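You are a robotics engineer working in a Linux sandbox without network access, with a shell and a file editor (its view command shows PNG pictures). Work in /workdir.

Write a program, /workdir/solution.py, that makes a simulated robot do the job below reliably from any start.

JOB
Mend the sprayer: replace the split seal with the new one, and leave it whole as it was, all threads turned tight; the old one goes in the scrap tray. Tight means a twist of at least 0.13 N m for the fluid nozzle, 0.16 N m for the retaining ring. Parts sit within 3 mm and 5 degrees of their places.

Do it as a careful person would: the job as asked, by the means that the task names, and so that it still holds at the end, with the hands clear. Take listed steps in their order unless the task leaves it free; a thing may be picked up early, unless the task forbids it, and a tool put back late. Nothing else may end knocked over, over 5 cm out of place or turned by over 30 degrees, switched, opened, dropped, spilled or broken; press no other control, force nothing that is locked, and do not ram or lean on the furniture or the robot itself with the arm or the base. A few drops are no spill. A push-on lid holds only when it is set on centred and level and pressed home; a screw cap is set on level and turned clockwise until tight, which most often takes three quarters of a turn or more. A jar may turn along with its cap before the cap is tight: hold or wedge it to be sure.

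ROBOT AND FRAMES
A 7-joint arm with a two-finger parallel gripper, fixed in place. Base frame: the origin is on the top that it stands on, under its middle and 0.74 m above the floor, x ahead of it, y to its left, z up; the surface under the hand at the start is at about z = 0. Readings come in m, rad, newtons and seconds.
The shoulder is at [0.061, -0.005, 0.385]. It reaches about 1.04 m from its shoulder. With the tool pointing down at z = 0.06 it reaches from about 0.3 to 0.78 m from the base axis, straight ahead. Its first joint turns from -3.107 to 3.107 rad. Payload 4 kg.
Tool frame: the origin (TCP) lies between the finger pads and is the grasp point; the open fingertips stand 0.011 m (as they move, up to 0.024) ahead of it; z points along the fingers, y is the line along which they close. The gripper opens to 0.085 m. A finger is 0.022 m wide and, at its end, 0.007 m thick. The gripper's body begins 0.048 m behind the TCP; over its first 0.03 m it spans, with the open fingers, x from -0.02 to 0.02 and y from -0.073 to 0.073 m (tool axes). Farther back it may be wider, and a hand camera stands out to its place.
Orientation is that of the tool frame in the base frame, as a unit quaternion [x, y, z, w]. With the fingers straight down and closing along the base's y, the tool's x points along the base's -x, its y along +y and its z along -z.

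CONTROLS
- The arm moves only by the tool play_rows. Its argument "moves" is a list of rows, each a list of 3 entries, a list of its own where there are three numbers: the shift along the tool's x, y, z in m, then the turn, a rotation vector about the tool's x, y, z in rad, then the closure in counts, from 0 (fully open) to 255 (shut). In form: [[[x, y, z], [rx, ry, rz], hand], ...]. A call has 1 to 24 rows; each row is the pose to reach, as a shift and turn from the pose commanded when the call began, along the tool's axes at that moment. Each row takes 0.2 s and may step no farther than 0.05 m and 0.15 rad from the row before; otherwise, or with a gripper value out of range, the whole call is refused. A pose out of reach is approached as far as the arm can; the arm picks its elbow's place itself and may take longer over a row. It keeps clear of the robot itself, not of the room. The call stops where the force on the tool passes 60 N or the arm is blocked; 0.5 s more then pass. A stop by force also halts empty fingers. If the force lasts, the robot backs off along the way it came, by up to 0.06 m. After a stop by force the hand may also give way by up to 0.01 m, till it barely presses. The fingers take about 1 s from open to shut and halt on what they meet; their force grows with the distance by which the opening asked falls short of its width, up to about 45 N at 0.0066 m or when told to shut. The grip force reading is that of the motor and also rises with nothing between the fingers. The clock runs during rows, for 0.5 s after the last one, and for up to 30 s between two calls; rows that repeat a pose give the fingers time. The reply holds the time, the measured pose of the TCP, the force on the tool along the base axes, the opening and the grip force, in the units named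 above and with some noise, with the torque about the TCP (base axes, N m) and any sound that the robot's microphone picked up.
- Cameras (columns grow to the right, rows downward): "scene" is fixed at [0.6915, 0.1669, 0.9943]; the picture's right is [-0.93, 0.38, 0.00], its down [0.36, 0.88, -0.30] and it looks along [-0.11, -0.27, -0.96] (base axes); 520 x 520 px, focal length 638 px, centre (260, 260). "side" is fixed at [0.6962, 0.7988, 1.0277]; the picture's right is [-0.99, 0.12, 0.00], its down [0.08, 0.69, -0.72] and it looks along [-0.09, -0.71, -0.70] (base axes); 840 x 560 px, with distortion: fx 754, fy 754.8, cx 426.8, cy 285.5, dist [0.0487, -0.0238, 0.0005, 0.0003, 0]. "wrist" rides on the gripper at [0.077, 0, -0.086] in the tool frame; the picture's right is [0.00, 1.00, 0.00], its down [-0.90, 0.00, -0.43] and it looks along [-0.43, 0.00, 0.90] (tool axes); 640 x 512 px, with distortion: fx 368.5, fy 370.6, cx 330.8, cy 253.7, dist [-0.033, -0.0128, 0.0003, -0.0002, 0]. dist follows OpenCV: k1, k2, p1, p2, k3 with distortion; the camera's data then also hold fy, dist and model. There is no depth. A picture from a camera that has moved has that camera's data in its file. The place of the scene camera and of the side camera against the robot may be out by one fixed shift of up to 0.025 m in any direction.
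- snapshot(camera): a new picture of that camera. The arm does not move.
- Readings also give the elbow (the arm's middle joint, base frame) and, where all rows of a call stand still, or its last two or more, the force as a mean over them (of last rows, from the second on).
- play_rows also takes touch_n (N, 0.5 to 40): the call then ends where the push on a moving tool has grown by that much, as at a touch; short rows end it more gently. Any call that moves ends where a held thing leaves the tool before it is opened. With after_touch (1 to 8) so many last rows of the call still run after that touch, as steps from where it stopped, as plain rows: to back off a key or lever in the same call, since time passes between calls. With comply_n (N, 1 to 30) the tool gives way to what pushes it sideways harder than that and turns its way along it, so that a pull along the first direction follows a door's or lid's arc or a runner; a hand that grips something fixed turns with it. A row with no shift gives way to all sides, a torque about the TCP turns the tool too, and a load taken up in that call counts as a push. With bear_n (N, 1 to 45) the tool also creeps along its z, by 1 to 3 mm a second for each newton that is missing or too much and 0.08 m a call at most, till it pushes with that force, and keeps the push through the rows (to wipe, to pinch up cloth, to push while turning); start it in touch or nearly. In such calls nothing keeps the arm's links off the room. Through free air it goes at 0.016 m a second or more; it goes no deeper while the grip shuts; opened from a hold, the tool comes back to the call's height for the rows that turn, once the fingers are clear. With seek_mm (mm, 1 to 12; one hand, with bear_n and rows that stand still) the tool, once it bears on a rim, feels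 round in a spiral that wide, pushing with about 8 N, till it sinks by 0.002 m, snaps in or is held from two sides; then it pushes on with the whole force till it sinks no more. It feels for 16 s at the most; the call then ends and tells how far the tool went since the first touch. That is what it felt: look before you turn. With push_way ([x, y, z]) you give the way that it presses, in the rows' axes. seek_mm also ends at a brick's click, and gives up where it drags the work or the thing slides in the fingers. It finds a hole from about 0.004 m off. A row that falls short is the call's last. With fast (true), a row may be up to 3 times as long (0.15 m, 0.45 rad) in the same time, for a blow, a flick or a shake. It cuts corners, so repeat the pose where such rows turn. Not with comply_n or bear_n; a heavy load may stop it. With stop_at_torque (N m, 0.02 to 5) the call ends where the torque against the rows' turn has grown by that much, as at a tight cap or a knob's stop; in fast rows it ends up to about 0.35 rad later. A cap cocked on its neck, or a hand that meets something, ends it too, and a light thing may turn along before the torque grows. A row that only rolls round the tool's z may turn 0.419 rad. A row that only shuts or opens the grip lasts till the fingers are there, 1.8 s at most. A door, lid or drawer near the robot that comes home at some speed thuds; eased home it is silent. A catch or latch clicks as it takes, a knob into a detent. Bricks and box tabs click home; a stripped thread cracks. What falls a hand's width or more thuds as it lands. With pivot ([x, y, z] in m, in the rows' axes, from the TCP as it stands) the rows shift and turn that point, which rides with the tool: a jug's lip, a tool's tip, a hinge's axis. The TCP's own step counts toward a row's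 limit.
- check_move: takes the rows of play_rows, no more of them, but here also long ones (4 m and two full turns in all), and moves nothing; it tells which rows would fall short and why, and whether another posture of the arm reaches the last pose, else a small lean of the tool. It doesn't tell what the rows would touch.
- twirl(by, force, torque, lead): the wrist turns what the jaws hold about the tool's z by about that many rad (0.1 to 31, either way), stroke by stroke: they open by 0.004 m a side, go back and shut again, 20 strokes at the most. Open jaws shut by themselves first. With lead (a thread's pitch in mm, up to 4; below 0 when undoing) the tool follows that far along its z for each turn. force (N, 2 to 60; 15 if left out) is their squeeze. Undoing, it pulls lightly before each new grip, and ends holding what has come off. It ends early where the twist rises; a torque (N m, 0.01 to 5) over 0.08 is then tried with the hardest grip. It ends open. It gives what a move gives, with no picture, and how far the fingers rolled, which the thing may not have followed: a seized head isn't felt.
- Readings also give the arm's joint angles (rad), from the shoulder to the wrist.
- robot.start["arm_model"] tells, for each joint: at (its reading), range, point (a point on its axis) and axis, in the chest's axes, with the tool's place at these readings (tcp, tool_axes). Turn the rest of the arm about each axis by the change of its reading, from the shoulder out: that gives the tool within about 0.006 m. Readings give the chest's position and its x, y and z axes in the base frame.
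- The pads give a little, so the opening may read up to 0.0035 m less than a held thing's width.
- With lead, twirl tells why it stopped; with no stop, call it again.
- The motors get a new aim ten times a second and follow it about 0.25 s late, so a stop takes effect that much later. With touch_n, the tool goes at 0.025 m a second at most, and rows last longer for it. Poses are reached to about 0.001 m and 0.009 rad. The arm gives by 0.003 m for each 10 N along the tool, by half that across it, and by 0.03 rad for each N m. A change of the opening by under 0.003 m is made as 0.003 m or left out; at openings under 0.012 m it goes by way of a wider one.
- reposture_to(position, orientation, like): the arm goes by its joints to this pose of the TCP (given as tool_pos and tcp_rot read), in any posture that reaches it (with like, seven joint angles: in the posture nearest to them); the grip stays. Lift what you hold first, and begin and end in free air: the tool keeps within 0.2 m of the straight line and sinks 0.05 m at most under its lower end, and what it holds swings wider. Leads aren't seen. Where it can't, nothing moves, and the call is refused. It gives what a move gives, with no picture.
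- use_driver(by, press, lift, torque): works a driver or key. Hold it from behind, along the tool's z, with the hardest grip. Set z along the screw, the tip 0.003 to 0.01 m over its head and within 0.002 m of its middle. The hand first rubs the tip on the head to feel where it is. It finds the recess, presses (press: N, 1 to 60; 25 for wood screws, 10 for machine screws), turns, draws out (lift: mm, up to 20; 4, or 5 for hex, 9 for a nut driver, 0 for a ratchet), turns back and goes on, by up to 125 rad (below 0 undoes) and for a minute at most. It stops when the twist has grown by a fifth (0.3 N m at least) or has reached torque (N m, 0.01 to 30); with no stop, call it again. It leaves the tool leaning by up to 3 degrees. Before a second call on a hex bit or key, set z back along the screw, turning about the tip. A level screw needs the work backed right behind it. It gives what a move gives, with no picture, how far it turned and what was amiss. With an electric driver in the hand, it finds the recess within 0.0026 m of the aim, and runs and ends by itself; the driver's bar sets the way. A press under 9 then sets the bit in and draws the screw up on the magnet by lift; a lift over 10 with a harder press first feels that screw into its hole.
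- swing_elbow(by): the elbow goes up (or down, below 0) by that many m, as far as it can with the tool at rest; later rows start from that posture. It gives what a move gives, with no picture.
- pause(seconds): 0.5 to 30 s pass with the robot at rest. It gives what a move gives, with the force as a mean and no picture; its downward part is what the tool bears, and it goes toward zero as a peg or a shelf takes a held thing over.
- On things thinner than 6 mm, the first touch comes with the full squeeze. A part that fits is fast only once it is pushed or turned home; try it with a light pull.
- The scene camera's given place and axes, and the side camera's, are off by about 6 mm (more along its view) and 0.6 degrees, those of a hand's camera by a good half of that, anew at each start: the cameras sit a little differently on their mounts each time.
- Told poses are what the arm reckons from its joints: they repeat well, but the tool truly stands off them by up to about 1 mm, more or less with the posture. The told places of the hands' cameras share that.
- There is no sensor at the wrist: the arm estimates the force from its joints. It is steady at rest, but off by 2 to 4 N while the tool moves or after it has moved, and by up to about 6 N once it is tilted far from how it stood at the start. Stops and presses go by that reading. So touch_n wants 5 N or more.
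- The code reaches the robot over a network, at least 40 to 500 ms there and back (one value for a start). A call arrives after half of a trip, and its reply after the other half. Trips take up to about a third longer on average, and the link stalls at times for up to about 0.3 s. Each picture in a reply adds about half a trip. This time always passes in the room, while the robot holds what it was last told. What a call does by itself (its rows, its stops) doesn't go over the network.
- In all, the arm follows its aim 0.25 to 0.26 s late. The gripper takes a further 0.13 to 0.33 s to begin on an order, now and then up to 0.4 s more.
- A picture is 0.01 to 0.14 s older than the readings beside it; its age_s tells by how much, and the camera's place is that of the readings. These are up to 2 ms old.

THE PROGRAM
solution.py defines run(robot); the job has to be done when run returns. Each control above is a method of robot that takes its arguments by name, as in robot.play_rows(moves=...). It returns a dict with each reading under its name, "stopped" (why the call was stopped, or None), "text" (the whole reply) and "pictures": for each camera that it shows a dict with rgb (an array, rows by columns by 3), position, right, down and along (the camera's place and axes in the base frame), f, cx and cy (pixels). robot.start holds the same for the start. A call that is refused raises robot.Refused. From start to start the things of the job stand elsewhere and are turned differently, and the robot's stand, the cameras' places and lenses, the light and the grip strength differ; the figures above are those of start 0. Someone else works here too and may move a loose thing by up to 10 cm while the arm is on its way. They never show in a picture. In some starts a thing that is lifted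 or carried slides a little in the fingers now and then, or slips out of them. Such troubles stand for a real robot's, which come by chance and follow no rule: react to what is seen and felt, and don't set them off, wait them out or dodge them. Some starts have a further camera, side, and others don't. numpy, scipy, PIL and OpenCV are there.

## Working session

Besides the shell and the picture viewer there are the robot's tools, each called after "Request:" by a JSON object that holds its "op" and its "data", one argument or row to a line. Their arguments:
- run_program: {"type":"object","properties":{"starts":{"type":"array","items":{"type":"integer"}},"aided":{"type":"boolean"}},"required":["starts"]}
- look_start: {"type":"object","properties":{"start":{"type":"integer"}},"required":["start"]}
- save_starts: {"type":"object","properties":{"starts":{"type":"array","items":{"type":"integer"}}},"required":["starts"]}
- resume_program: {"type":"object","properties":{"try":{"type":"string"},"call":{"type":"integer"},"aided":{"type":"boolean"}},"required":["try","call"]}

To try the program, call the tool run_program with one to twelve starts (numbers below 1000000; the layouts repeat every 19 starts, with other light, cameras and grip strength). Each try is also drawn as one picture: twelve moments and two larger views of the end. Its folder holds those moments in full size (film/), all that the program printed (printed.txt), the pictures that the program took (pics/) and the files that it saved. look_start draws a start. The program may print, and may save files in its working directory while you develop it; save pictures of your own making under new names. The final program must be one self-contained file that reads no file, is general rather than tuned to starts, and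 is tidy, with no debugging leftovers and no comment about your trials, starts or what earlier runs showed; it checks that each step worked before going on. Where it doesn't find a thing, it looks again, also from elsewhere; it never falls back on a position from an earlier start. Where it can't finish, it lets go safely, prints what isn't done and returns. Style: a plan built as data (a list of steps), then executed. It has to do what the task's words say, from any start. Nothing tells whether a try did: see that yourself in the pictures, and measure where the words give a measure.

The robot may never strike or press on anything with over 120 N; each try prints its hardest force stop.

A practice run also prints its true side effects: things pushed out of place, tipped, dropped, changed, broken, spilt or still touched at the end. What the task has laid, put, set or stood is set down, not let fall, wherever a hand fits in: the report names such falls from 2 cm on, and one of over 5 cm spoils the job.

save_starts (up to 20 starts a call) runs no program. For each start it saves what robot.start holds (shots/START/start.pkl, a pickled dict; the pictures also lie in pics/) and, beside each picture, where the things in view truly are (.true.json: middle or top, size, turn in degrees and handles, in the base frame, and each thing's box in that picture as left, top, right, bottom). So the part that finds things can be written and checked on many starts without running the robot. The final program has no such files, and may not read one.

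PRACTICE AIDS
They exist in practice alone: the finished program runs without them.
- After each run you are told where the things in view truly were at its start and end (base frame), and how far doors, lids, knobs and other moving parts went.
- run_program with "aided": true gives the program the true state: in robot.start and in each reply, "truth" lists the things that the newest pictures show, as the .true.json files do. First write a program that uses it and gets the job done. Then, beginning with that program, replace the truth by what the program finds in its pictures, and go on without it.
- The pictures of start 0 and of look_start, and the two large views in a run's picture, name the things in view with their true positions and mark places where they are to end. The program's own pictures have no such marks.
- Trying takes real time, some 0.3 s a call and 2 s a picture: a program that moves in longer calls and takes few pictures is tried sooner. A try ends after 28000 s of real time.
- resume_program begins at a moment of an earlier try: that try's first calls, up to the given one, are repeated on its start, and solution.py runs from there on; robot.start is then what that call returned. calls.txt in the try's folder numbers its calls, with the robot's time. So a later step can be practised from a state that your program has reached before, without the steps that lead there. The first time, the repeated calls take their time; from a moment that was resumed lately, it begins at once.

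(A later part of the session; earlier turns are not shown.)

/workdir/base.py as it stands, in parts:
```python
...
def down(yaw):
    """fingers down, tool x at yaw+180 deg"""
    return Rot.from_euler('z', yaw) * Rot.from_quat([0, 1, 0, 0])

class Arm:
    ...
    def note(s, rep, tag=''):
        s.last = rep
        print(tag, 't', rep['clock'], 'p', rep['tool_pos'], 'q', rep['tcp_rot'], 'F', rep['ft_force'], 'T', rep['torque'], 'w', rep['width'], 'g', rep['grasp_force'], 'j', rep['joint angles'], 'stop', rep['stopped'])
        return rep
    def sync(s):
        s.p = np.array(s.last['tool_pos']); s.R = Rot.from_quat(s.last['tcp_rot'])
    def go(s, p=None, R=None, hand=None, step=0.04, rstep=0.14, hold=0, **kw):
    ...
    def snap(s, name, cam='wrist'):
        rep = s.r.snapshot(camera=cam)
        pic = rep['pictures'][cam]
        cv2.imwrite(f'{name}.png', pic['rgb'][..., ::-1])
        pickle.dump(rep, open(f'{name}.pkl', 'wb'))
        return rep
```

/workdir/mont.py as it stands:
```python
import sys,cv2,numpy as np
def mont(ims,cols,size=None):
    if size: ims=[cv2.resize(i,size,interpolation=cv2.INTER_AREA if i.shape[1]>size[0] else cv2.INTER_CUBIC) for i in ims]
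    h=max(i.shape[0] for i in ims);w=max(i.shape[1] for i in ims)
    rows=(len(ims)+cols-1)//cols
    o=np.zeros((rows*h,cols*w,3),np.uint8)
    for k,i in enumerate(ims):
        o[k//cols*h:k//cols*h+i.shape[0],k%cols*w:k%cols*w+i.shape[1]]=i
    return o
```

View /workdir/v/leaf.png

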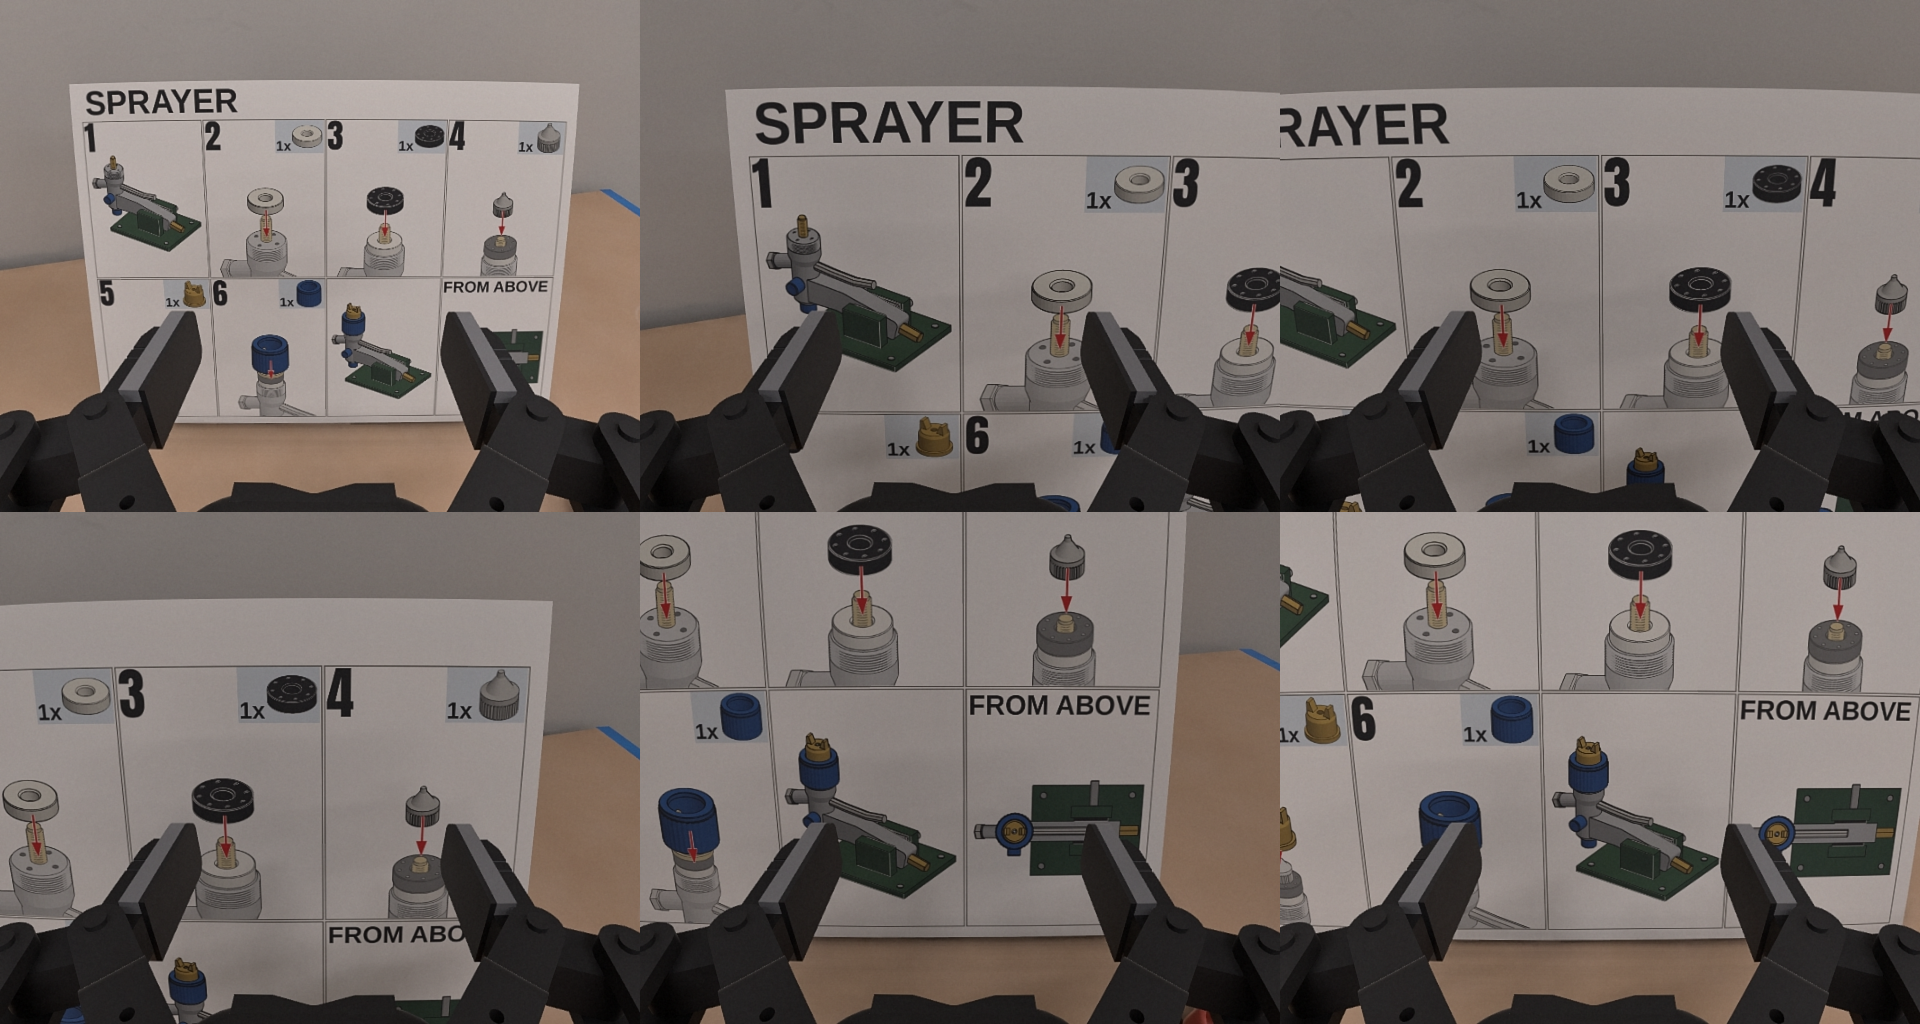

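```bash
cd /workdir; python3 -c "
import pickle,json,numpy as np
for s in range(19):
    st=pickle.load(open(f'shots/{s}/start.pkl','rb'))
    m=st['arm_model']; w=st['pictures']['wrist']
    from scipy.spatial.transform import Rotation as Rot
    R=Rot.from_quat(st['tcp_rot']).inv()
    print(s,st['chest position'],m['point'][0],m['point'][1],R.apply(w['position']-st['tool_pos']).round(4),R.apply(w['along']).round(3),w['f'],w['fy'],w['cx'],w['cy'],w['dist'][:2],w['rgb'].shape,st['pictures']['scene']['position'],st['pictures']['scene']['f'],'dist' in st['pictures']['scene'])
"
cat >> base.py <<'E'

class Kin:
    def __init__(s, start):
        m = start['arm_model']
        s.at = np.array(m['at']); s.lim = np.array(m['range']); s.pt = np.array(m['point']) + start['chest position']; s.ax = np.array(m['axis'])
        s.ax /= np.linalg.norm(s.ax, axis=1)[:, None]
        s.tcp = np.array(m['tcp']) + start['chest position']; s.R0 = Rot.from_matrix(np.array(m['tool_axes']).T).as_matrix()
    def fk(s, q):
        R = np.eye(3); t = np.zeros(3); pts = []
        for a, p, d in zip(s.ax, s.pt, np.array(q) - s.at):
            pts.append(R @ p + t)
            r = cv2.Rodrigues(a * d)[0]
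            t = R @ (p - r @ p) + t; R = R @ r
        return R @ s.tcp + t, R @ s.R0, np.array(pts)
E
python3 -c "
from base import *
np.set_printoptions(suppress=True,precision=4)
for s in (0,14):
  K=Kin(pickle.load(open(f'shots/{s}/start.pkl','rb')))
  print(*K.fk([0,0,0,0,0,0,0]),sep='\n')
  print(*K.fk([0,0.5,0,1.4,0,np.pi-1.9,0]),sep='\n')
  print(*K.fk([0.3,0.5,0,1.4,0,np.pi-1.9,0.5])[:2],sep='\n')
"
```

```text
0 [0.0001, -0.0001, 0.3848] [0.06, 0.0, -0.1283] [0.061, -0.0053, 0.0] [ 0.0759 -0.0005 -0.0871] [-0.427  0.     0.904] 368.5 370.6 330.8 253.7 [-0.033  -0.0128] (512, 640, 3) [0.6915 0.1669 0.9943] 638.0 False
1 [-0.0, -0.0003, 0.3849] [0.06, 0.0, -0.1283] [0.0613, -0.0052, 0.0] [ 0.078   0.0003 -0.0873] [-0.431 -0.     0.902] 368.5 370.6 330.8 253.7 [-0.033  -0.0128] (512, 640, 3) [ 0.4825 -0.195   1.1144] 516.8 False
2 [0.0, 0.0, 0.3849] [0.06, 0.0, -0.1283] [0.0612, -0.0052, 0.0] [ 0.0758  0.     -0.0876] [-0.43   0.001  0.903] 368.5 370.6 330.8 253.7 [-0.033  -0.0128] (512, 640, 3) [0.3441 0.4207 1.0383] 610.0 False
3 [0.0001, 0.0, 0.3848] [0.06, 0.0, -0.1283] [0.0568, -0.0043, 0.0] [ 0.0775  0.0007 -0.0871] [-0.429 -0.001  0.903] 368.5 370.6 330.8 253.7 [-0.033  -0.0128] (512, 640, 3) [0.6527 0.0847 1.099 ] 513.6 False
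4 [-0.0001, 0.0001, 0.3849] [0.06, 0.0, -0.1283] [0.0646, -0.0028, 0.0] [ 0.0761  0.0011 -0.0874] [-0.431 -0.001  0.902] 368.5 370.6 330.8 253.7 [-0.033  -0.0128] (512, 640, 3) [0.6081 0.313  1.1234] 577.5 False
5 [-0.0002, 0.0, 0.3847] [0.06, 0.0, -0.1283] [0.055, -0.0021, 0.0] [ 0.0772  0.0004 -0.087 ] [-0.43  -0.     0.903] 368.5 370.6 330.8 253.7 [-0.033  -0.0128] (512, 640, 3) [ 0.5721 -0.0028  1.0698] 521.3 False
6 [-0.0001, 0.0001, 0.3848] [0.06, 0.0, -0.1283] [0.0585, -0.0052, 0.0] [ 0.0772  0.0007 -0.0873] [-0.432 -0.001  0.902] 368.5 370.6 330.8 253.7 [-0.033  -0.0128] (512, 640, 3) [0.8178 0.0865 1.0991] 516.0 False
7 [0.0001, -0.0002, 0.3849] [0.06, 0.0, -0.1283] [0.0641, -0.0035, 0.0] [ 0.0777 -0.0009 -0.0878] [-0.431 -0.002  0.902] 368.5 370.6 330.8 253.7 [-0.033  -0.0128] (512, 640, 3) [-0.0901  0.5561  1.4331] 694.3 False
8 [-0.0, 0.0001, 0.3848] [0.06, 0.0, -0.1283] [0.0606, -0.0053, 0.0] [ 0.0764  0.0006 -0.0867] [-0.43  -0.001  0.903] 368.5 370.6 330.8 253.7 [-0.033  -0.0128] (512, 640, 3) [0.7203 0.2488 1.0009] 679.7 False
9 [-0.0001, -0.0, 0.3847] [0.06, 0.0, -0.1283] [0.0613, -0.0052, 0.0] [ 0.0765 -0.0007 -0.087 ] [-0.43   0.001  0.903] 368.5 370.6 330.8 253.7 [-0.033  -0.0128] (512, 640, 3) [0.4491 0.4112 1.0182] 547.7 False
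10 [-0.0001, -0.0001, 0.3847] [0.06, 0.0, -0.1283] [0.0616, -0.0051, 0.0] [ 0.0764 -0.0012 -0.0874] [-0.431  0.     0.902] 368.5 370.6 330.8 253.7 [-0.033  -0.0128] (512, 640, 3) [0.3343 0.3155 1.1203] 413.1 False
11 [0.0002, -0.0001, 0.3846] [0.06, 0.0, -0.1283] [0.0587, -0.0052, 0.0] [ 0.0758 -0.0003 -0.0871] [-0.43  -0.001  0.903] 368.5 370.6 330.8 253.7 [-0.033  -0.0128] (512, 640, 3) [ 0.407  -0.5645  1.0969] 514.5 False
12 [-0.0001, 0.0, 0.3848] [0.06, 0.0, -0.1283] [0.0651, -0.0018, 0.0] [ 0.0759 -0.0002 -0.0869] [-0.431  0.001  0.902] 368.5 370.6 330.8 253.7 [-0.033  -0.0128] (512, 640, 3) [0.5482 0.2269 1.0509] 448.3 False
13 [-0.0, 0.0001, 0.3846] [0.06, 0.0, -0.1283] [0.0594, -0.0053, 0.0] [ 0.0763  0.0008 -0.0872] [-0.431  0.     0.902] 368.5 370.6 330.8 253.7 [-0.033  -0.0128] (512, 640, 3) [0.824  0.2587 1.0935] 510.1 False
14 [0.0, -0.0, 0.3848] [0.06, 0.0, -0.1283] [0.0648, 0.0025, 0.0] [ 0.0774 -0.0005 -0.0868] [-0.431  0.001  0.902] 368.5 370.6 330.8 253.7 [-0.033  -0.0128] (512, 640, 3) [ 0.5649 -0.0435  1.0436] 698.1 False
15 [-0.0001, -0.0001, 0.385] [0.06, 0.0, -0.1283] [0.0564, -0.004, 0.0] [ 0.0765 -0.0008 -0.087 ] [-0.43   0.003  0.903] 368.5 370.6 330.8 253.7 [-0.033  -0.0128] (512, 640, 3) [0.5697 0.1497 0.9701] 506.2 False
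16 [-0.0, 0.0, 0.3849] [0.06, 0.0, -0.1283] [0.0571, -0.0045, 0.0] [ 0.0777  0.0007 -0.087 ] [-0.432 -0.002  0.902] 368.5 370.6 330.8 253.7 [-0.033  -0.0128] (512, 640, 3) [0.5615 0.4051 1.0444] 463.2 False
17 [-0.0001, 0.0, 0.3848] [0.06, 0.0, -0.1283] [0.0549, -0.0017, 0.0] [ 0.0763 -0.0007 -0.0869] [-0.432 -0.001  0.902] 368.5 370.6 330.8 253.7 [-0.033  -0.0128] (512, 640, 3) [ 0.5983 -0.2416  1.0636] 546.7 False
18 [0.0001, 0.0001, 0.3848] [0.06, 0.0, -0.1283] [0.0587, -0.0052, 0.0] [ 0.076   0.0005 -0.0872] [-0.429  0.001  0.903] 368.5 370.6 330.8 253.7 [-0.033  -0.0128] (512, 640, 3) [0.5048 0.4216 1.0578] 533.0 False
[0.06   0.0013 1.4294]
[[-1.     -0.0001  0.    ]
 [ 0.0001 -1.      0.    ]
 [ 0.      0.      1.    ]]
[[ 0.0601 -0.0001  0.2565]
 [ 0.0601 -0.0055  0.3848]
 [ 0.0601 -0.0118  0.5952]
 [ 0.0601 -0.0054  0.8056]
 [ 0.0601  0.0009  1.0139]
 [ 0.0601  0.0011  1.1199]
 [ 0.06    0.0013  1.2873]]
[0.5594 0.0013 0.343 ]
[[ 1.      0.0001 -0.    ]
 [ 0.0001 -1.     -0.0001]
 [-0.      0.0001 -1.    ]]
[[ 0.0601 -0.0001  0.2565]
 [ 0.0601 -0.0055  0.3848]
 [ 0.161  -0.0118  0.5695]
 [ 0.2619 -0.0054  0.754 ]
 [ 0.4591  0.0009  0.6867]
 [ 0.5593  0.0011  0.6525]
 [ 0.5594  0.0013  0.4851]]
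[0.5367 0.1488 0.343 ]
[[ 0.6966  0.7175  0.    ]
 [ 0.7175 -0.6966 -0.0001]
 [-0.0001  0.0001 -1.    ]]
[0.0599 0.0013 1.4293]
[[-1.      0.0001 -0.    ]
 [-0.0001 -1.      0.    ]
 [-0.      0.      1.    ]]
[[ 0.06    0.      0.2565]
 [ 0.06   -0.0054  0.3848]
 [ 0.06   -0.0118  0.5952]
 [ 0.06   -0.0054  0.8055]
 [ 0.06    0.001   1.0139]
 [ 0.06    0.0012  1.1198]
 [ 0.0599  0.0013  1.2873]]
[0.5592 0.0013 0.3429]
[[ 1.  0.  0.]
 [ 0. -1. -0.]
 [ 0.  0. -1.]]
[[ 0.06    0.      0.2565]
 [ 0.06   -0.0054  0.3848]
 [ 0.1609 -0.0118  0.5694]
 [ 0.2617 -0.0054  0.754 ]
 [ 0.4589  0.001   0.6867]
 [ 0.5591  0.0012  0.6524]
 [ 0.5592  0.0013  0.4849]]
[0.5365 0.1488 0.3429]
[[ 0.6967  0.7174  0.    ]
 [ 0.7174 -0.6967 -0.    ]
 [ 0.      0.     -1.    ]]
```

Request:
{"op": "save_starts", "data": {
  "starts": [19,20,21,22,26,34,35,38,57,1000]
}}

```text
shots/19: start.pkl, pics/000_scene.true.json, pics/000_wrist.true.json, pics/000_side.true.json
shots/20: start.pkl, pics/000_scene.true.json, pics/000_wrist.true.json, pics/000_side.true.json
shots/21: start.pkl, pics/000_scene.true.json, pics/000_wrist.true.json, pics/000_side.true.json
shots/22: start.pkl, pics/000_scene.true.json, pics/000_wrist.true.json, pics/000_side.true.json
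shots/26: start.pkl, pics/000_scene.true.json, pics/000_wrist.true.json, pics/000_side.true.json
shots/34: start.pkl, pics/000_scene.true.json, pics/000_wrist.true.json, pics/000_side.true.json
shots/35: start.pkl, pics/000_scene.true.json, pics/000_wrist.true.json, pics/000_side.true.json
shots/38: start.pkl, pics/000_scene.true.json, pics/000_wrist.true.json, pics/000_side.true.json
shots/57: start.pkl, pics/000_scene.true.json, pics/000_wrist.true.json, pics/000_side.true.json
shots/1000: start.pkl, pics/000_scene.true.json, pics/000_wrist.true.json, pics/000_side.true.json
```

```bash
cd /workdir; python3 -c "
import pickle,json,numpy as np
for s in (0,19,38,57,1,20,7,26,15,34,16,35,12,1000):
    st=pickle.load(open(f'shots/{s}/start.pkl','rb'))
    T={}
    for c in st['pictures']:
        for t in json.load(open(f'shots/{s}/pics/000_{c}.true.json'))['things']: T[t['name']]=t
    print(s,st['tool_pos'],list(st['pictures']),st['pictures']['scene']['position'],[(n,T[n].get('centre',T[n].get('top'))[:2]) for n in ('new seal','air cap','gun scrap') if n in T])
"
cat > ex2.py <<'E'
def run(robot):
    A=Arm(robot)
    T={t['name']:t for t in robot.start['truth']}
    g=np.array(T['retaining ring']['centre']); g[2]=0
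    az=np.arctan2(g[1],g[0]-0.06)
    R=down(az+np.pi)
    rep=A.note(robot.reposture_to(position=list(g+[0,0,0.3]),orientation=list(R.as_quat()),like=[az,0.6,0,1.3,0,1.24,0]),'rep'); print(rep['text']); A.sync()
    for k,y in enumerate([-np.pi/2,0,np.pi/2]):
        R=down(az+np.pi+y)
        A.go(g+[0,0,0.19],R,hold=1); A.snap(f'g{k}')
    R=down(az+np.pi)
    A.go(g+[0,0,0.19],R)
    A.go(g+[0,0,0.122],R,step=0.02,hold=1); A.snap('g3')
    rep=A.go(hand=140,hold=3); print(rep['text']); A.snap('g4')
    rep=A.note(robot.twirl(by=-3,force=30,lead=-2),'tw'); print(rep['text']); A.sync()
    rep=A.snap('g5'); print(rep['truth'])
E
cat base.py ex2.py > solution.py
```

```text
0 [0.5203, -0.1573, 0.3782] ['scene', 'wrist', 'side'] [0.6915 0.1669 0.9943] [('new seal', [0.656, -0.217]), ('air cap', [0.619, -0.088]), ('gun scrap', [0.391, 0.065])]
19 [0.4684, -0.2748, 0.359] ['scene', 'wrist', 'side'] [0.7617 0.2023 0.9538] [('new seal', [0.656, -0.217]), ('air cap', [0.619, -0.088]), ('gun scrap', [0.391, 0.065])]
38 [0.3577, -0.3328, 0.3906] ['scene', 'wrist', 'side'] [ 0.3286 -0.0594  0.9894] [('new seal', [0.656, -0.217]), ('air cap', [0.619, -0.088]), ('gun scrap', [0.391, 0.065])]
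57 [0.4612, 0.241, 0.3966] ['scene', 'wrist', 'side'] [0.8376 0.3273 1.2923] [('new seal', [0.656, -0.218]), ('air cap', [0.619, -0.088]), ('gun scrap', [0.391, 0.064])]
1 [0.4951, 0.2366, 0.3508] ['scene', 'wrist', 'side'] [ 0.4825 -0.195   1.1144] [('new seal', [0.296, 0.276]), ('air cap', [0.442, -0.124]), ('gun scrap', [0.715, -0.27])]
20 [0.3961, 0.2337, 0.4215] ['scene', 'wrist', 'side'] [ 0.4993 -0.1798  1.118 ] [('new seal', [0.296, 0.276]), ('air cap', [0.442, -0.124]), ('gun scrap', [0.715, -0.27])]
7 [0.3214, 0.3294, 0.3945] ['scene', 'wrist', 'side'] [-0.0901  0.5561  1.4331] [('new seal', [0.137, 0.83]), ('air cap', [0.225, 0.5]), ('gun scrap', [0.325, 0.144])]
26 [0.2067, 0.4111, 0.3781] ['scene', 'wrist', 'side'] [-0.0075  0.6106  1.0837] [('new seal', [0.137, 0.83]), ('air cap', [0.225, 0.5]), ('gun scrap', [0.325, 0.144])]
15 [0.3404, -0.3095, 0.388] ['scene', 'wrist', 'side'] [0.5697 0.1497 0.9701] [('new seal', [0.782, -0.408]), ('air cap', [0.619, -0.159]), ('gun scrap', [0.408, 0.003])]
34 [0.5024, -0.2066, 0.3681] ['scene', 'wrist', 'side'] [0.7684 0.0357 1.3713] [('new seal', [0.782, -0.408]), ('air cap', [0.619, -0.159]), ('gun scrap', [0.408, 0.003])]
16 [0.4496, 0.0981, 0.4315] ['scene', 'wrist', 'side'] [0.5615 0.4051 1.0444] [('new seal', [0.3, -0.029]), ('air cap', [0.325, 0.35]), ('gun scrap', [0.322, 0.631])]
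35 [0.1224, 0.4047, 0.3374] ['scene', 'wrist', 'side'] [0.6899 0.485  1.3639] [('new seal', [0.3, -0.029]), ('air cap', [0.325, 0.35]), ('gun scrap', [0.322, 0.631])]
12 [0.1611, 0.4308, 0.346] ['scene', 'wrist', 'side'] [0.5482 0.2269 1.0509] [('new seal', [0.406, 0.038]), ('air cap', [0.275, 0.4]), ('gun scrap', [0.301, 0.738])]
1000 [0.3526, 0.2951, 0.3521] ['scene', 'wrist', 'side'] [0.4791 0.593  1.0666] [('new seal', [0.406, 0.038]), ('air cap', [0.275, 0.4]), ('gun scrap', [0.301, 0.738])]
```

Request:
{"op": "run_program", "data": {
  "starts": [4],
  "aided": true
}}

```text
start 4: the program ran to its end; ended at 47 s after 14 calls; force stops 0; side effects: none; picture: runs/005_start4/film.png
truly, at the start (base frame, m): new seal middle [0.717, 0.05, 0.004], turned -92.0 degrees; air cap middle [0.583, 0.018, 0.13], turned 135.0 degrees; retaining ring middle [0.583, 0.018, 0.107], turned 135.0 degrees; gun scrap top [0.259, 0.212, 0.004], turned 146.0 degrees; scrap tray middle [0.259, 0.212, 0.013], turned 146.0 degrees
truly, at the end (base frame, m): new seal middle [0.717, 0.05, 0.004], turned -92.0 degrees; air cap middle [0.583, 0.018, 0.13], turned 135.0 degrees; fluid nozzle middle [0.583, 0.018, 0.126], turned 135.0 degrees; retaining ring middle [0.583, 0.018, 0.108], turned -53.0 degrees; gun scrap top [0.259, 0.212, 0.004], turned 146.0 degrees; gun leaflet middle [0.489, -0.274, 0.133], turned 132.0 degrees; scrap tray middle [0.259, 0.212, 0.013], turned 146.0 degrees
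2, -0.22] w 0.0851 g 0.1 j [0.009, 0.728, -0.037, 1.532, 0.026, 0.878, -0.021] stop None
go t 23.1 p [0.5839, 0.0187, 0.122] q [1.0, 0.017, 0.002, -0.002] F [-0.5, -2.0, -0.7] T [0.0, 0.25, -0.17] w 0.0851 g 0.0 j [0.012, 0.841, -0.031, 1.571, 0.031, 0.726, -0.023] stop None
go t 25.8 p [0.5839, 0.0181, 0.1225] q [1.0, 0.017, 0.002, -0.001] F [-0.6, -4.3, 0.0] T [-0.05, 0.16, -0.24] w 0.0449 g 29.4 j [0.012, 0.84, -0.03, 1.573, 0.031, 0.726, -0.023] stop None
clock: 25.8
tool_pos: [0.5839, 0.0181, 0.1225]
tcp_rot: [1.0, 0.017, 0.002, -0.001]
ft_force: [-0.6, -4.3, 0.0]
mean force: [-0.57, -2.98, -0.38]
torque: [-0.05, 0.16, -0.24]
width: 0.0449
grasp_force: 29.4
joint angles: [0.012, 0.84, -0.03, 1.573, 0.031, 0.726, -0.023]
elbow: [0.373, -0.0008, 0.666]
joints allow a turn about the tool's z of: [3.84, -3.84]
chest position: [-0.0001, 0.0001, 0.3849]
chest axes: [[1.0, 0.0, 0.0], [0.0, 1.0, 0.0], [0.0, 0.0, 1.0]]
tw t 46.7 p [0.583, 0.0182, 0.1234] q [0.058, 0.998, 0.002, 0.003] F [0.7, -0.3, -0.7] T [-0.48, 0.1, -0.28] w 0.0667 g 0.1 j [-0.393, 0.997, -0.766, 1.557, 0.813, 0.925, 2.374] stop None
clock: 46.7
tool_pos: [0.583, 0.0182, 0.1234]
tcp_rot: [0.058, 0.998, 0.002, 0.003]
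ft_force: [0.7, -0.3, -0.7]
mean force: [0.66, -0.28, -0.65]
torque: [-0.48, 0.1, -0.28]
width: 0.0667
grasp_force: 0.1
joint angles: [-0.393, 0.997, -0.766, 1.557, 0.813, 0.925, 2.374]
elbow: [0.3821, -0.1408, 0.617]
chest position: [-0.0001, 0.0001, 0.3849]
chest axes: [[1.0, 0.0, 0.0], [0.0, 1.0, 0.0], [0.0, 0.0, 1.0]]
fingers rolled: -3.002
strokes: 3
[{'name': 'new seal', 'centre': [0.717, 0.05, 0.004], 'size': [0.031, 0.031, 0.008], 'yaw': -92.0, 'tilt': 0, 'foot_top_z': [0.0, 0.008]}, {'name': 'air cap', 'centre': [0.583, 0.018, 0.13], 'size': [0.033, 0.033, 0.031], 'yaw': 135.0, 'tilt': 0, 'foot_top_z': [0.115, 0.146]}, {'name': 'fluid nozzle', 'centre': [0.583, 0.018, 0.126], 'size': [0.019, 0.019, 0.022], 'yaw': 135.0, 'tilt': 0, 'foot_top_z': [0.115, 0.136]}, {'name': 'retaining ring', 'centre': [0.583, 0.018, 0.108], 'size': [0.045, 0.045, 0.033], 'yaw': -53.0, 'tilt': 0, 'foot_top_z': [0.091, 0.124]}, {'name': 'gun scrap', 'top': [0.259, 0.212, 0.004], 'size': [0.124, 0.094], 'yaw': 146.0}, {'name': 'gun leaflet', 'centre': [0.489, -0.274, 0.133], 'size': [0.42, 0.193, 0.265], 'yaw': 132.0, 'tilt': 0, 'foot_top_z': [0.0, 0.265]}, {'name': 'scrap tray', 'centre': [0.259, 0.212, 0.013], 'size': [0.13, 0.1, 0.026], 'yaw': 146.0, 'tilt': 0, 'foot_top_z': [0.0, 0.026]}]
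```

```bash
cd /workdir; cut -c1-260 runs/005_start4/printed.txt | head -24; cat > show.py <<'E'
import sys,glob,re,os
from mont import *
d=sorted(glob.glob('runs/'+sys.argv[1]+'*'))[-1]
pats=sys.argv[2].split(',')
fs=[]
for p in pats: fs+=sorted(glob.glob(f'{d}/{p}.png'),key=lambda f:[int(x) if x.isdigit() else x for x in re.split(r'(\d+)',f)])
crop=eval(sys.argv[4]) if len(sys.argv)>4 else None
ims=[]
for f in fs:
    i=cv2.imread(f)
    if crop:
        x0,y0,x1,y1,z=crop; i=cv2.resize(i[y0:y1,x0:x1],None,fx=z,fy=z,interpolation=cv2.INTER_CUBIC if z>1 else cv2.INTER_AREA)
    cv2.putText(i,os.path.basename(f)[:-4],(5,18),0,0.6,(0,255,255),2); ims.append(i)
cv2.imwrite('v/s.png',mont(ims,int(sys.argv[3]) if len(sys.argv)>3 else 3)); print(d,len(fs))
E
python3 show.py 005 'g*'
```

```text
rep t 7.2 p [0.5834, 0.018, 0.2997] q [1.0, 0.018, -0.003, 0.002] F [1.1, -0.4, -2.4] T [-0.07, 0.37, -0.17] w 0.0851 g 0.1 j [0.031, 0.597, -0.003, 1.379, 0.005, 1.171, 0.002] stop None
clock: 7.2
tool_pos: [0.5834, 0.018, 0.2997]
tcp_rot: [1.0, 0.018, -0.003, 0.002]
ft_force: [1.1, -0.4, -2.4]
torque: [-0.07, 0.37, -0.17]
width: 0.0851
grasp_force: 0.1
joint angles: [0.031, 0.597, -0.003, 1.379, 0.005, 1.171, 0.002]
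elbow: [0.2961, 0.0019, 0.733]
chest position: [-0.0001, 0.0001, 0.3849]
chest axes: [[1.0, 0.0, 0.0], [0.0, 1.0, 0.0], [0.0, 0.0, 1.0]]
go t 10.5 p [0.583, 0.0186, 0.19] q [0.719, -0.695, 0.0, -0.004] F [0.2, -1.6, -1.7] T [-0.01, 0.28, -0.14] w 0.0851 g 0.0 j [0.253, 0.742, 0.374, 1.546, -0.326, 0.909, -1.307] stop None
go t 14.2 p [0.5833, 0.0186, 0.1903] q [1.0, 0.017, 0.004, -0.003] F [-1.9, -0.4, 0.4] T [0.12, -0.21, -0.19] w 0.0851 g 0.0 j [0.003, 0.726, -0.042, 1.536, 0.031, 0.871, -0.023] stop None
go t 17.8 p [0.5837, 0.0183, 0.1899] q [0.695, 0.719, 0.003, 0.001] F [0.4, -1.4, -1.1] T [0.15, 0.33, -0.1] w 0.0851 g 0.1 j [-0.234, 0.782, -0.456, 1.52, 0.393, 0.925, 1.262] stop None
go t 21.3 p [0.5833, 0.0184, 0.1899] q [1.0, 0.015, 0.003, -0.002] F [0.3, 0.2, -1.3] T [-0.26, 0.02, -0.22] w 0.0851 g 0.1 j [0.009, 0.728, -0.037, 1.532, 0.026, 0.878, -0.021] stop None
go t 23.1 p [0.5839, 0.0187, 0.122] q [1.0, 0.017, 0.002, -0.002] F [-0.5, -2.0, -0.7] T [0.0, 0.25, -0.17] w 0.0851 g 0.0 j [0.012, 0.841, -0.031, 1.571, 0.031, 0.726, -0.023] stop None
go t 25.8 p [0.5839, 0.0181, 0.1225] q [1.0, 0.017, 0.002, -0.001] F [-0.6, -4.3, 0.0] T [-0.05, 0.16, -0.24] w 0.0449 g 29.4 j [0.012, 0.84, -0.03, 1.573, 0.031, 0.726, -0.023] stop None
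clock: 25.8
tool_pos: [0.5839, 0.0181, 0.1225]
tcp_rot: [1.0, 0.017, 0.002, -0.001]
ft_force: [-0.6, -4.3, 0.0]
mean force: [-0.57, -2.98, -0.38]
torque: [-0.05, 0.16, -0.24]
runs/005_start4 6
```

View /workdir/v/s.png

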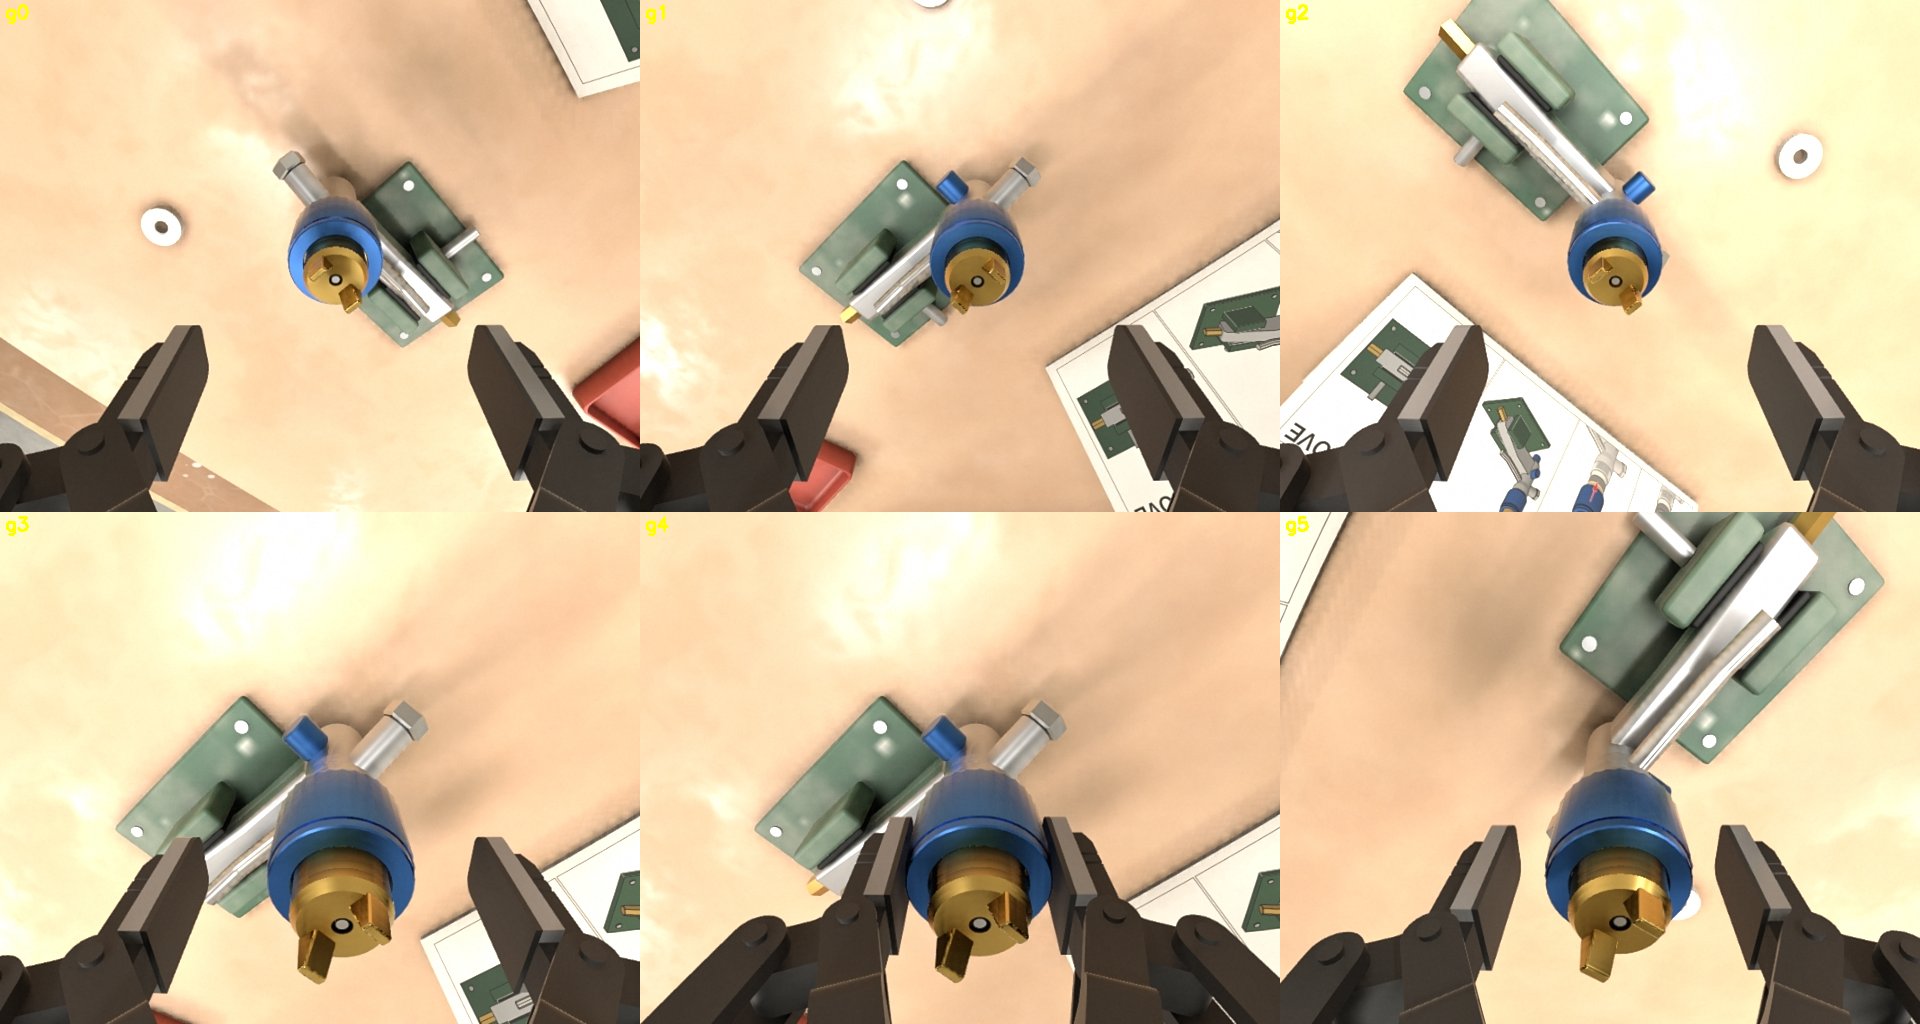

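```bash
cd /workdir; cat >> base.py <<'E'

def brief(rep):
    skip=('clock','tool_pos','tcp_rot','ft_force','torque:','width','grasp_force','joint angles','elbow','chest')
    print('   |', ' | '.join(l for l in rep['text'].split('\n') if not l.startswith(skip)))
def truth(rep, *names):
    for t in rep.get('truth',[]):
        if not t['name'].startswith(('gun','scrap')) and (not names or t['name'] in names): print('   T', t['name'], t['centre'], t['size'], t['yaw'], t['tilt'], t['foot_top_z'])
E
cat > ex3.py <<'E'
def run(robot):
    A=Arm(robot); A.hand=60
    g=np.array([0.583,0.018,0])
    az=np.arctan2(g[1],g[0]-0.06)
    rep=A.note(robot.twirl(by=-25,force=30,lead=-2),'tw'); brief(rep); A.sync()
    rep=A.snap('h0'); truth(rep)
    if rep['width']<0.048:
        A.hand=140
        A.go(A.p+[0,0,0.07],step=0.01); truth(A.snap('h1'))
E
cat base.py ex3.py > solution.py
```

```text
(no output)
```

Request:
{"op": "resume_program", "data": {
  "try": "runs/005_start4",
  "call": 14,
  "aided": true
}}

```text
start 4: the program crashed; ended at 122 s after 2 calls; force stops 0; side effects: none; picture: runs/006_start4/film.png
truly, at the start (base frame, m): new seal middle [0.717, 0.05, 0.004], turned -92.0 degrees; air cap middle [0.583, 0.018, 0.13], turned 135.0 degrees; retaining ring middle [0.583, 0.018, 0.107], turned 135.0 degrees; gun scrap top [0.259, 0.212, 0.004], turned 146.0 degrees; scrap tray middle [0.259, 0.212, 0.013], turned 146.0 degrees
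truly, at the end (base frame, m): new seal middle [0.717, 0.05, 0.004], turned -92.0 degrees; air cap middle [0.583, 0.018, 0.13], turned 135.0 degrees; fluid nozzle middle [0.583, 0.018, 0.126], turned 135.0 degrees; retaining ring middle [0.583, 0.018, 0.111], turned -23.0 degrees; gun scrap top [0.259, 0.212, 0.004], turned 146.0 degrees; gun leaflet middle [0.489, -0.274, 0.133], turned 132.0 degrees; scrap tray middle [0.259, 0.212, 0.013], turned 146.0 degrees
tw t 121.9 p [0.5832, 0.018, 0.1274] q [-0.199, 0.98, 0.001, -0.006] F [-0.6, -0.5, -1.3] T [-0.21, 0.03, -0.35] w 0.0667 g 0.0 j [-0.426, 1.035, -0.853, 1.531, 0.873, 1.004, 2.859] stop None
   | mean force: [-0.55, -0.47, -1.31] | fingers rolled: -13.09 | strokes: 5
   T new seal [0.717, 0.05, 0.004] [0.031, 0.031, 0.008] -92.0 0 [0.0, 0.008]
   T air cap [0.583, 0.018, 0.13] [0.033, 0.033, 0.031] 135.0 0 [0.115, 0.146]
   T fluid nozzle [0.583, 0.018, 0.126] [0.019, 0.019, 0.022] 135.0 0 [0.115, 0.136]
   T retaining ring [0.583, 0.018, 0.111] [0.045, 0.045, 0.033] -23.0 0 [0.094, 0.127]
Traceback (most recent call last):
  File "solution.py", line 66, in run
    if rep['width']<0.048:
       ~~~^^^^^^^^^
KeyError: 'width'
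```

```bash
cd /workdir; cat > ex3.py <<'E'
def run(robot):
    A=Arm(robot); A.hand=60
    g=np.array([0.583,0.018,0])
    az=np.arctan2(g[1],g[0]-0.06)
    for k in range(5):
        rep=A.note(robot.twirl(by=-12,force=30,lead=-1.5),'tw'); brief(rep); A.sync()
        truth(rep,'retaining ring')
        if rep['width']<0.048:
            A.hand=140
            A.go(A.p+[0,0,0.07],step=0.01); truth(A.snap('h1')); break
E
cat base.py ex3.py > solution.py
```

```text
(no output)
```

Request:
{"op": "resume_program", "data": {
  "try": "runs/006_start4",
  "call": 16,
  "aided": true
}}

```text
start 4: the program ran to its end; ended at 145 s after 3 calls; force stops 0; side effects: gun ring is still touched; picture: runs/007_start4/film.png
truly, at the start (base frame, m): new seal middle [0.717, 0.05, 0.004], turned -92.0 degrees; air cap middle [0.583, 0.018, 0.13], turned 135.0 degrees; retaining ring middle [0.583, 0.018, 0.107], turned 135.0 degrees; gun scrap top [0.259, 0.212, 0.004], turned 146.0 degrees; scrap tray middle [0.259, 0.212, 0.013], turned 146.0 degrees
truly, at the end (base frame, m): new seal middle [0.717, 0.05, 0.004], turned -92.0 degrees; air baffle middle [0.583, 0.018, 0.11], turned 135.0 degrees; air cap middle [0.583, 0.018, 0.13], turned 135.0 degrees; retaining ring middle [0.583, 0.018, 0.186], turned 157.0 degrees; split seal middle [0.583, 0.018, 0.102], turned 135.0 degrees; gun scrap top [0.259, 0.212, 0.004], turned 146.0 degrees; gun leaflet middle [0.489, -0.274, 0.133], turned 132.0 degrees; scrap tray middle [0.259, 0.212, 0.013], turned 146.0 degrees
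tw t 142.7 p [0.5837, 0.0183, 0.1332] q [-0.2, 0.98, 0.0, -0.005] F [-1.2, 1.6, -1.2] T [-0.45, -0.2, -0.08] w 0.0449 g 49.3 j [-0.422, 1.023, -0.853, 1.529, 0.862, 1.011, 2.866] stop it has come off its thread and is still held
   | fingers rolled: -3.142 | strokes: 2 | stopped: it has come off its thread and is still held
   T retaining ring [0.583, 0.017, 0.116] [0.045, 0.045, 0.033] 157.0 0 [0.099, 0.133]
go t 145.0 p [0.5836, 0.0187, 0.2041] q [-0.2, 0.98, 0.0, -0.005] F [0.5, 1.5, -2.0] T [-0.53, 0.33, -0.07] w 0.0449 g 31.4 j [-0.449, 0.923, -0.923, 1.478, 0.773, 1.143, 2.927] stop None
   T new seal [0.717, 0.05, 0.004] [0.031, 0.031, 0.008] -92.0 0 [0.0, 0.008]
   T air baffle [0.583, 0.018, 0.11] [0.032, 0.032, 0.009] 135.0 0 [0.106, 0.115]
   T air cap [0.583, 0.018, 0.13] [0.033, 0.033, 0.031] 135.0 0 [0.115, 0.146]
   T retaining ring [0.583, 0.018, 0.187] [0.045, 0.045, 0.033] 157.0 0 [0.17, 0.203]
   T split seal [0.583, 0.018, 0.102] [0.031, 0.031, 0.008] 135.0 0 [0.098, 0.106]
```

```bash
cd /workdir; cat runs/007*/calls.txt | tail
```

```text
10 23.3 s snapshot
11 25.8 s play_rows
12 26.0 s snapshot
13 46.7 s twirl
14 46.9 s snapshot
15 121.9 s twirl
16 122.2 s snapshot
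17 142.7 s twirl
18 145.0 s play_rows
19 145.3 s snapshot
```

```bash
cd /workdir; cat > ex4.py <<'E'
def cnt(w): return int(round(np.clip((0.085-w)/0.085*255,0,255)))
def run(robot):
    A=Arm(robot); A.hand=140
    g=np.array([0.5832,0.018,0])
    az=np.arctan2(g[1],g[0]-0.06)
    R=down(az+np.pi)
    Z=lambda z:np.array([0,0,z])
    spots=[np.array([x,y,0]) for x,y in ((0.68,0.16),(0.62,0.2),(0.56,0.24),(0.5,0.28))]
    def place(s,z,w):
        A.go(s+Z(0.2),R); A.go(s+Z(z+0.01)); A.snap(f'p{A.n}');A.n+=1
        rep=A.go(s+Z(z-0.006),step=0.002,touch_n=6); brief(rep); truth(rep)
        A.go(hand=cnt(w+0.02),hold=1); A.go(s+Z(0.08)); truth(A.snap(f'p{A.n}'));A.n+=1
        A.go(s+Z(0.2))
    place(spots[0],0.0341,0.045)
    A.go(g+Z(0.19),R,hand=0,hold=1); truth(A.snap('k0'))
    A.go(g+Z(0.142),hand=cnt(0.05),hold=1); A.snap('k1')
    A.go(hand=cnt(0.026),hold=2); A.snap('k2')
    A.go(g+Z(0.2),step=0.01); truth(A.snap('k3'))
    place(spots[1],0.027,0.03)
    A.go(g+Z(0.19),R,hand=0,hold=1); truth(A.snap('k4'))
    A.go(g+Z(0.141),hand=cnt(0.04),hold=1); A.snap('k5')
    A.go(hand=cnt(0.014),hold=2); A.snap('k6')
    for k in range(5):
        rep=A.note(robot.twirl(by=-12,force=30,lead=-1),'tw'); brief(rep); A.sync()
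        truth(rep,'fluid nozzle')
        if rep['stopped']:
            A.hand=cnt(0.014)
            A.go(A.p+[0,0,0.05],step=0.01); truth(A.snap('k7')); break
E
cat base.py ex4.py > solution.py
```

```text
(no output)
```

Request:
{"op": "resume_program", "data": {
  "try": "runs/007_start4",
  "call": 19,
  "aided": true
}}

```text
start 4: the program ran to its end; ended at 185 s after 33 calls; force stops 2, the hardest at 73 N; side effects: none; picture: runs/008_start4/film.png
truly, at the start (base frame, m): new seal middle [0.717, 0.05, 0.004], turned -92.0 degrees; air cap middle [0.583, 0.018, 0.13], turned 135.0 degrees; retaining ring middle [0.583, 0.018, 0.107], turned 135.0 degrees; gun scrap top [0.259, 0.212, 0.004], turned 146.0 degrees; scrap tray middle [0.259, 0.212, 0.013], turned 146.0 degrees
truly, at the end (base frame, m): new seal middle [0.727, 0.046, 0.004], turned -99.0 degrees; air cap middle [0.583, 0.018, 0.13], turned 135.0 degrees; retaining ring middle [0.688, 0.064, 0.017], turned 49.0 degrees; gun scrap top [0.259, 0.212, 0.004], turned 146.0 degrees; scrap tray middle [0.259, 0.212, 0.013], turned 146.0 degrees
7] [0.045, 0.045, 0.033] 49.0 0 [0.0, 0.033]
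go t 170.3 p [0.6232, 0.0708, 0.0522] q [-0.404, 0.914, -0.033, -0.029] F [0.6, -1.9, -0.8] T [0.02, 0.23, -0.34] w 0.0505 g 0.1 j [-0.358, 1.676, -1.623, 1.312, 1.714, 1.679, 3.026] stop None
go t 171.9 p [0.6187, 0.2002, 0.0825] q [-0.405, 0.914, -0.029, -0.026] F [-0.9, -0.9, -0.8] T [0.1, -0.04, -0.23] w 0.0505 g 0.0 j [-0.096, 1.627, -1.655, 1.176, 1.669, 1.703, 2.901] stop None
   T new seal [0.727, 0.046, 0.004] [0.031, 0.031, 0.008] -99.0 0 [0.0, 0.008]
   T air cap [0.583, 0.018, 0.13] [0.033, 0.033, 0.031] 135.0 0 [0.115, 0.146]
   T retaining ring [0.688, 0.064, 0.017] [0.045, 0.045, 0.033] 49.0 0 [0.0, 0.033]
go t 173.6 p [0.6172, 0.197, 0.2025] q [-0.405, 0.913, -0.027, -0.025] F [-0.9, 0.5, 0.0] T [-0.35, -0.24, -0.13] w 0.0505 g 0.0 j [-0.093, 1.408, -1.655, 1.127, 1.473, 1.789, 2.93] stop None
go t 174.7 p [0.6157, 0.1851, 0.2012] q [-0.471, 0.881, -0.028, -0.023] F [-0.4, -0.9, -1.1] T [-0.01, 0.06, -0.3] w 0.0851 g 0.1 j [-0.112, 1.48, -1.791, 1.171, 1.595, 1.878, 3.06] stop None
   T new seal [0.727, 0.046, 0.004] [0.031, 0.031, 0.008] -99.0 0 [0.0, 0.008]
   T air cap [0.583, 0.018, 0.13] [0.033, 0.033, 0.031] 135.0 0 [0.115, 0.146]
   T retaining ring [0.688, 0.064, 0.017] [0.045, 0.045, 0.033] 49.0 0 [0.0, 0.033]
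go t 176.9 p [0.6144, 0.1819, 0.1529] q [-0.471, 0.881, -0.026, -0.021] F [1.1, -2.1, -1.7] T [0.0, 0.18, -0.28] w 0.0403 g 0.1 j [-0.148, 1.484, -1.634, 1.225, 1.531, 1.723, 3.044] stop None
go t 179.0 p [0.6144, 0.1819, 0.1529] q [-0.471, 0.881, -0.026, -0.021] F [1.1, -2.0, -1.7] T [-0.01, 0.19, -0.28] w 0.0145 g 0.0 j [-0.148, 1.485, -1.634, 1.225, 1.531, 1.723, 3.044] stop None
tw t 182.2 p [0.6144, 0.1819, 0.1529] q [-0.471, 0.881, -0.026, -0.021] F [1.1, -2.0, -1.6] T [0.0, 0.18, -0.27] w 0.0 g 36.5 j [-0.148, 1.485, -1.634, 1.225, 1.531, 1.723, 3.044] stop the jaws are shut, and hold nothing
   | mean force: [1.05, -1.99, -1.6] | stops so far: 2, the hardest at 73 N | fingers rolled: 0.0 | strokes: 0 | stopped: the jaws are shut, and hold nothing
go t 184.2 p [0.6149, 0.1817, 0.2024] q [-0.471, 0.881, -0.026, -0.021] F [-0.6, -0.9, -0.6] T [-0.09, -0.22, -0.2] w 0.0139 g 0.0 j [-0.131, 1.449, -1.74, 1.185, 1.541, 1.836, 3.06] stop None
   T new seal [0.727, 0.046, 0.004] [0.031, 0.031, 0.008] -99.0 0 [0.0, 0.008]
   T air cap [0.583, 0.018, 0.13] [0.033, 0.033, 0.031] 135.0 0 [0.115, 0.146]
   T retaining ring [0.688, 0.064, 0.017] [0.045, 0.045, 0.033] 49.0 0 [0.0, 0.033]
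```

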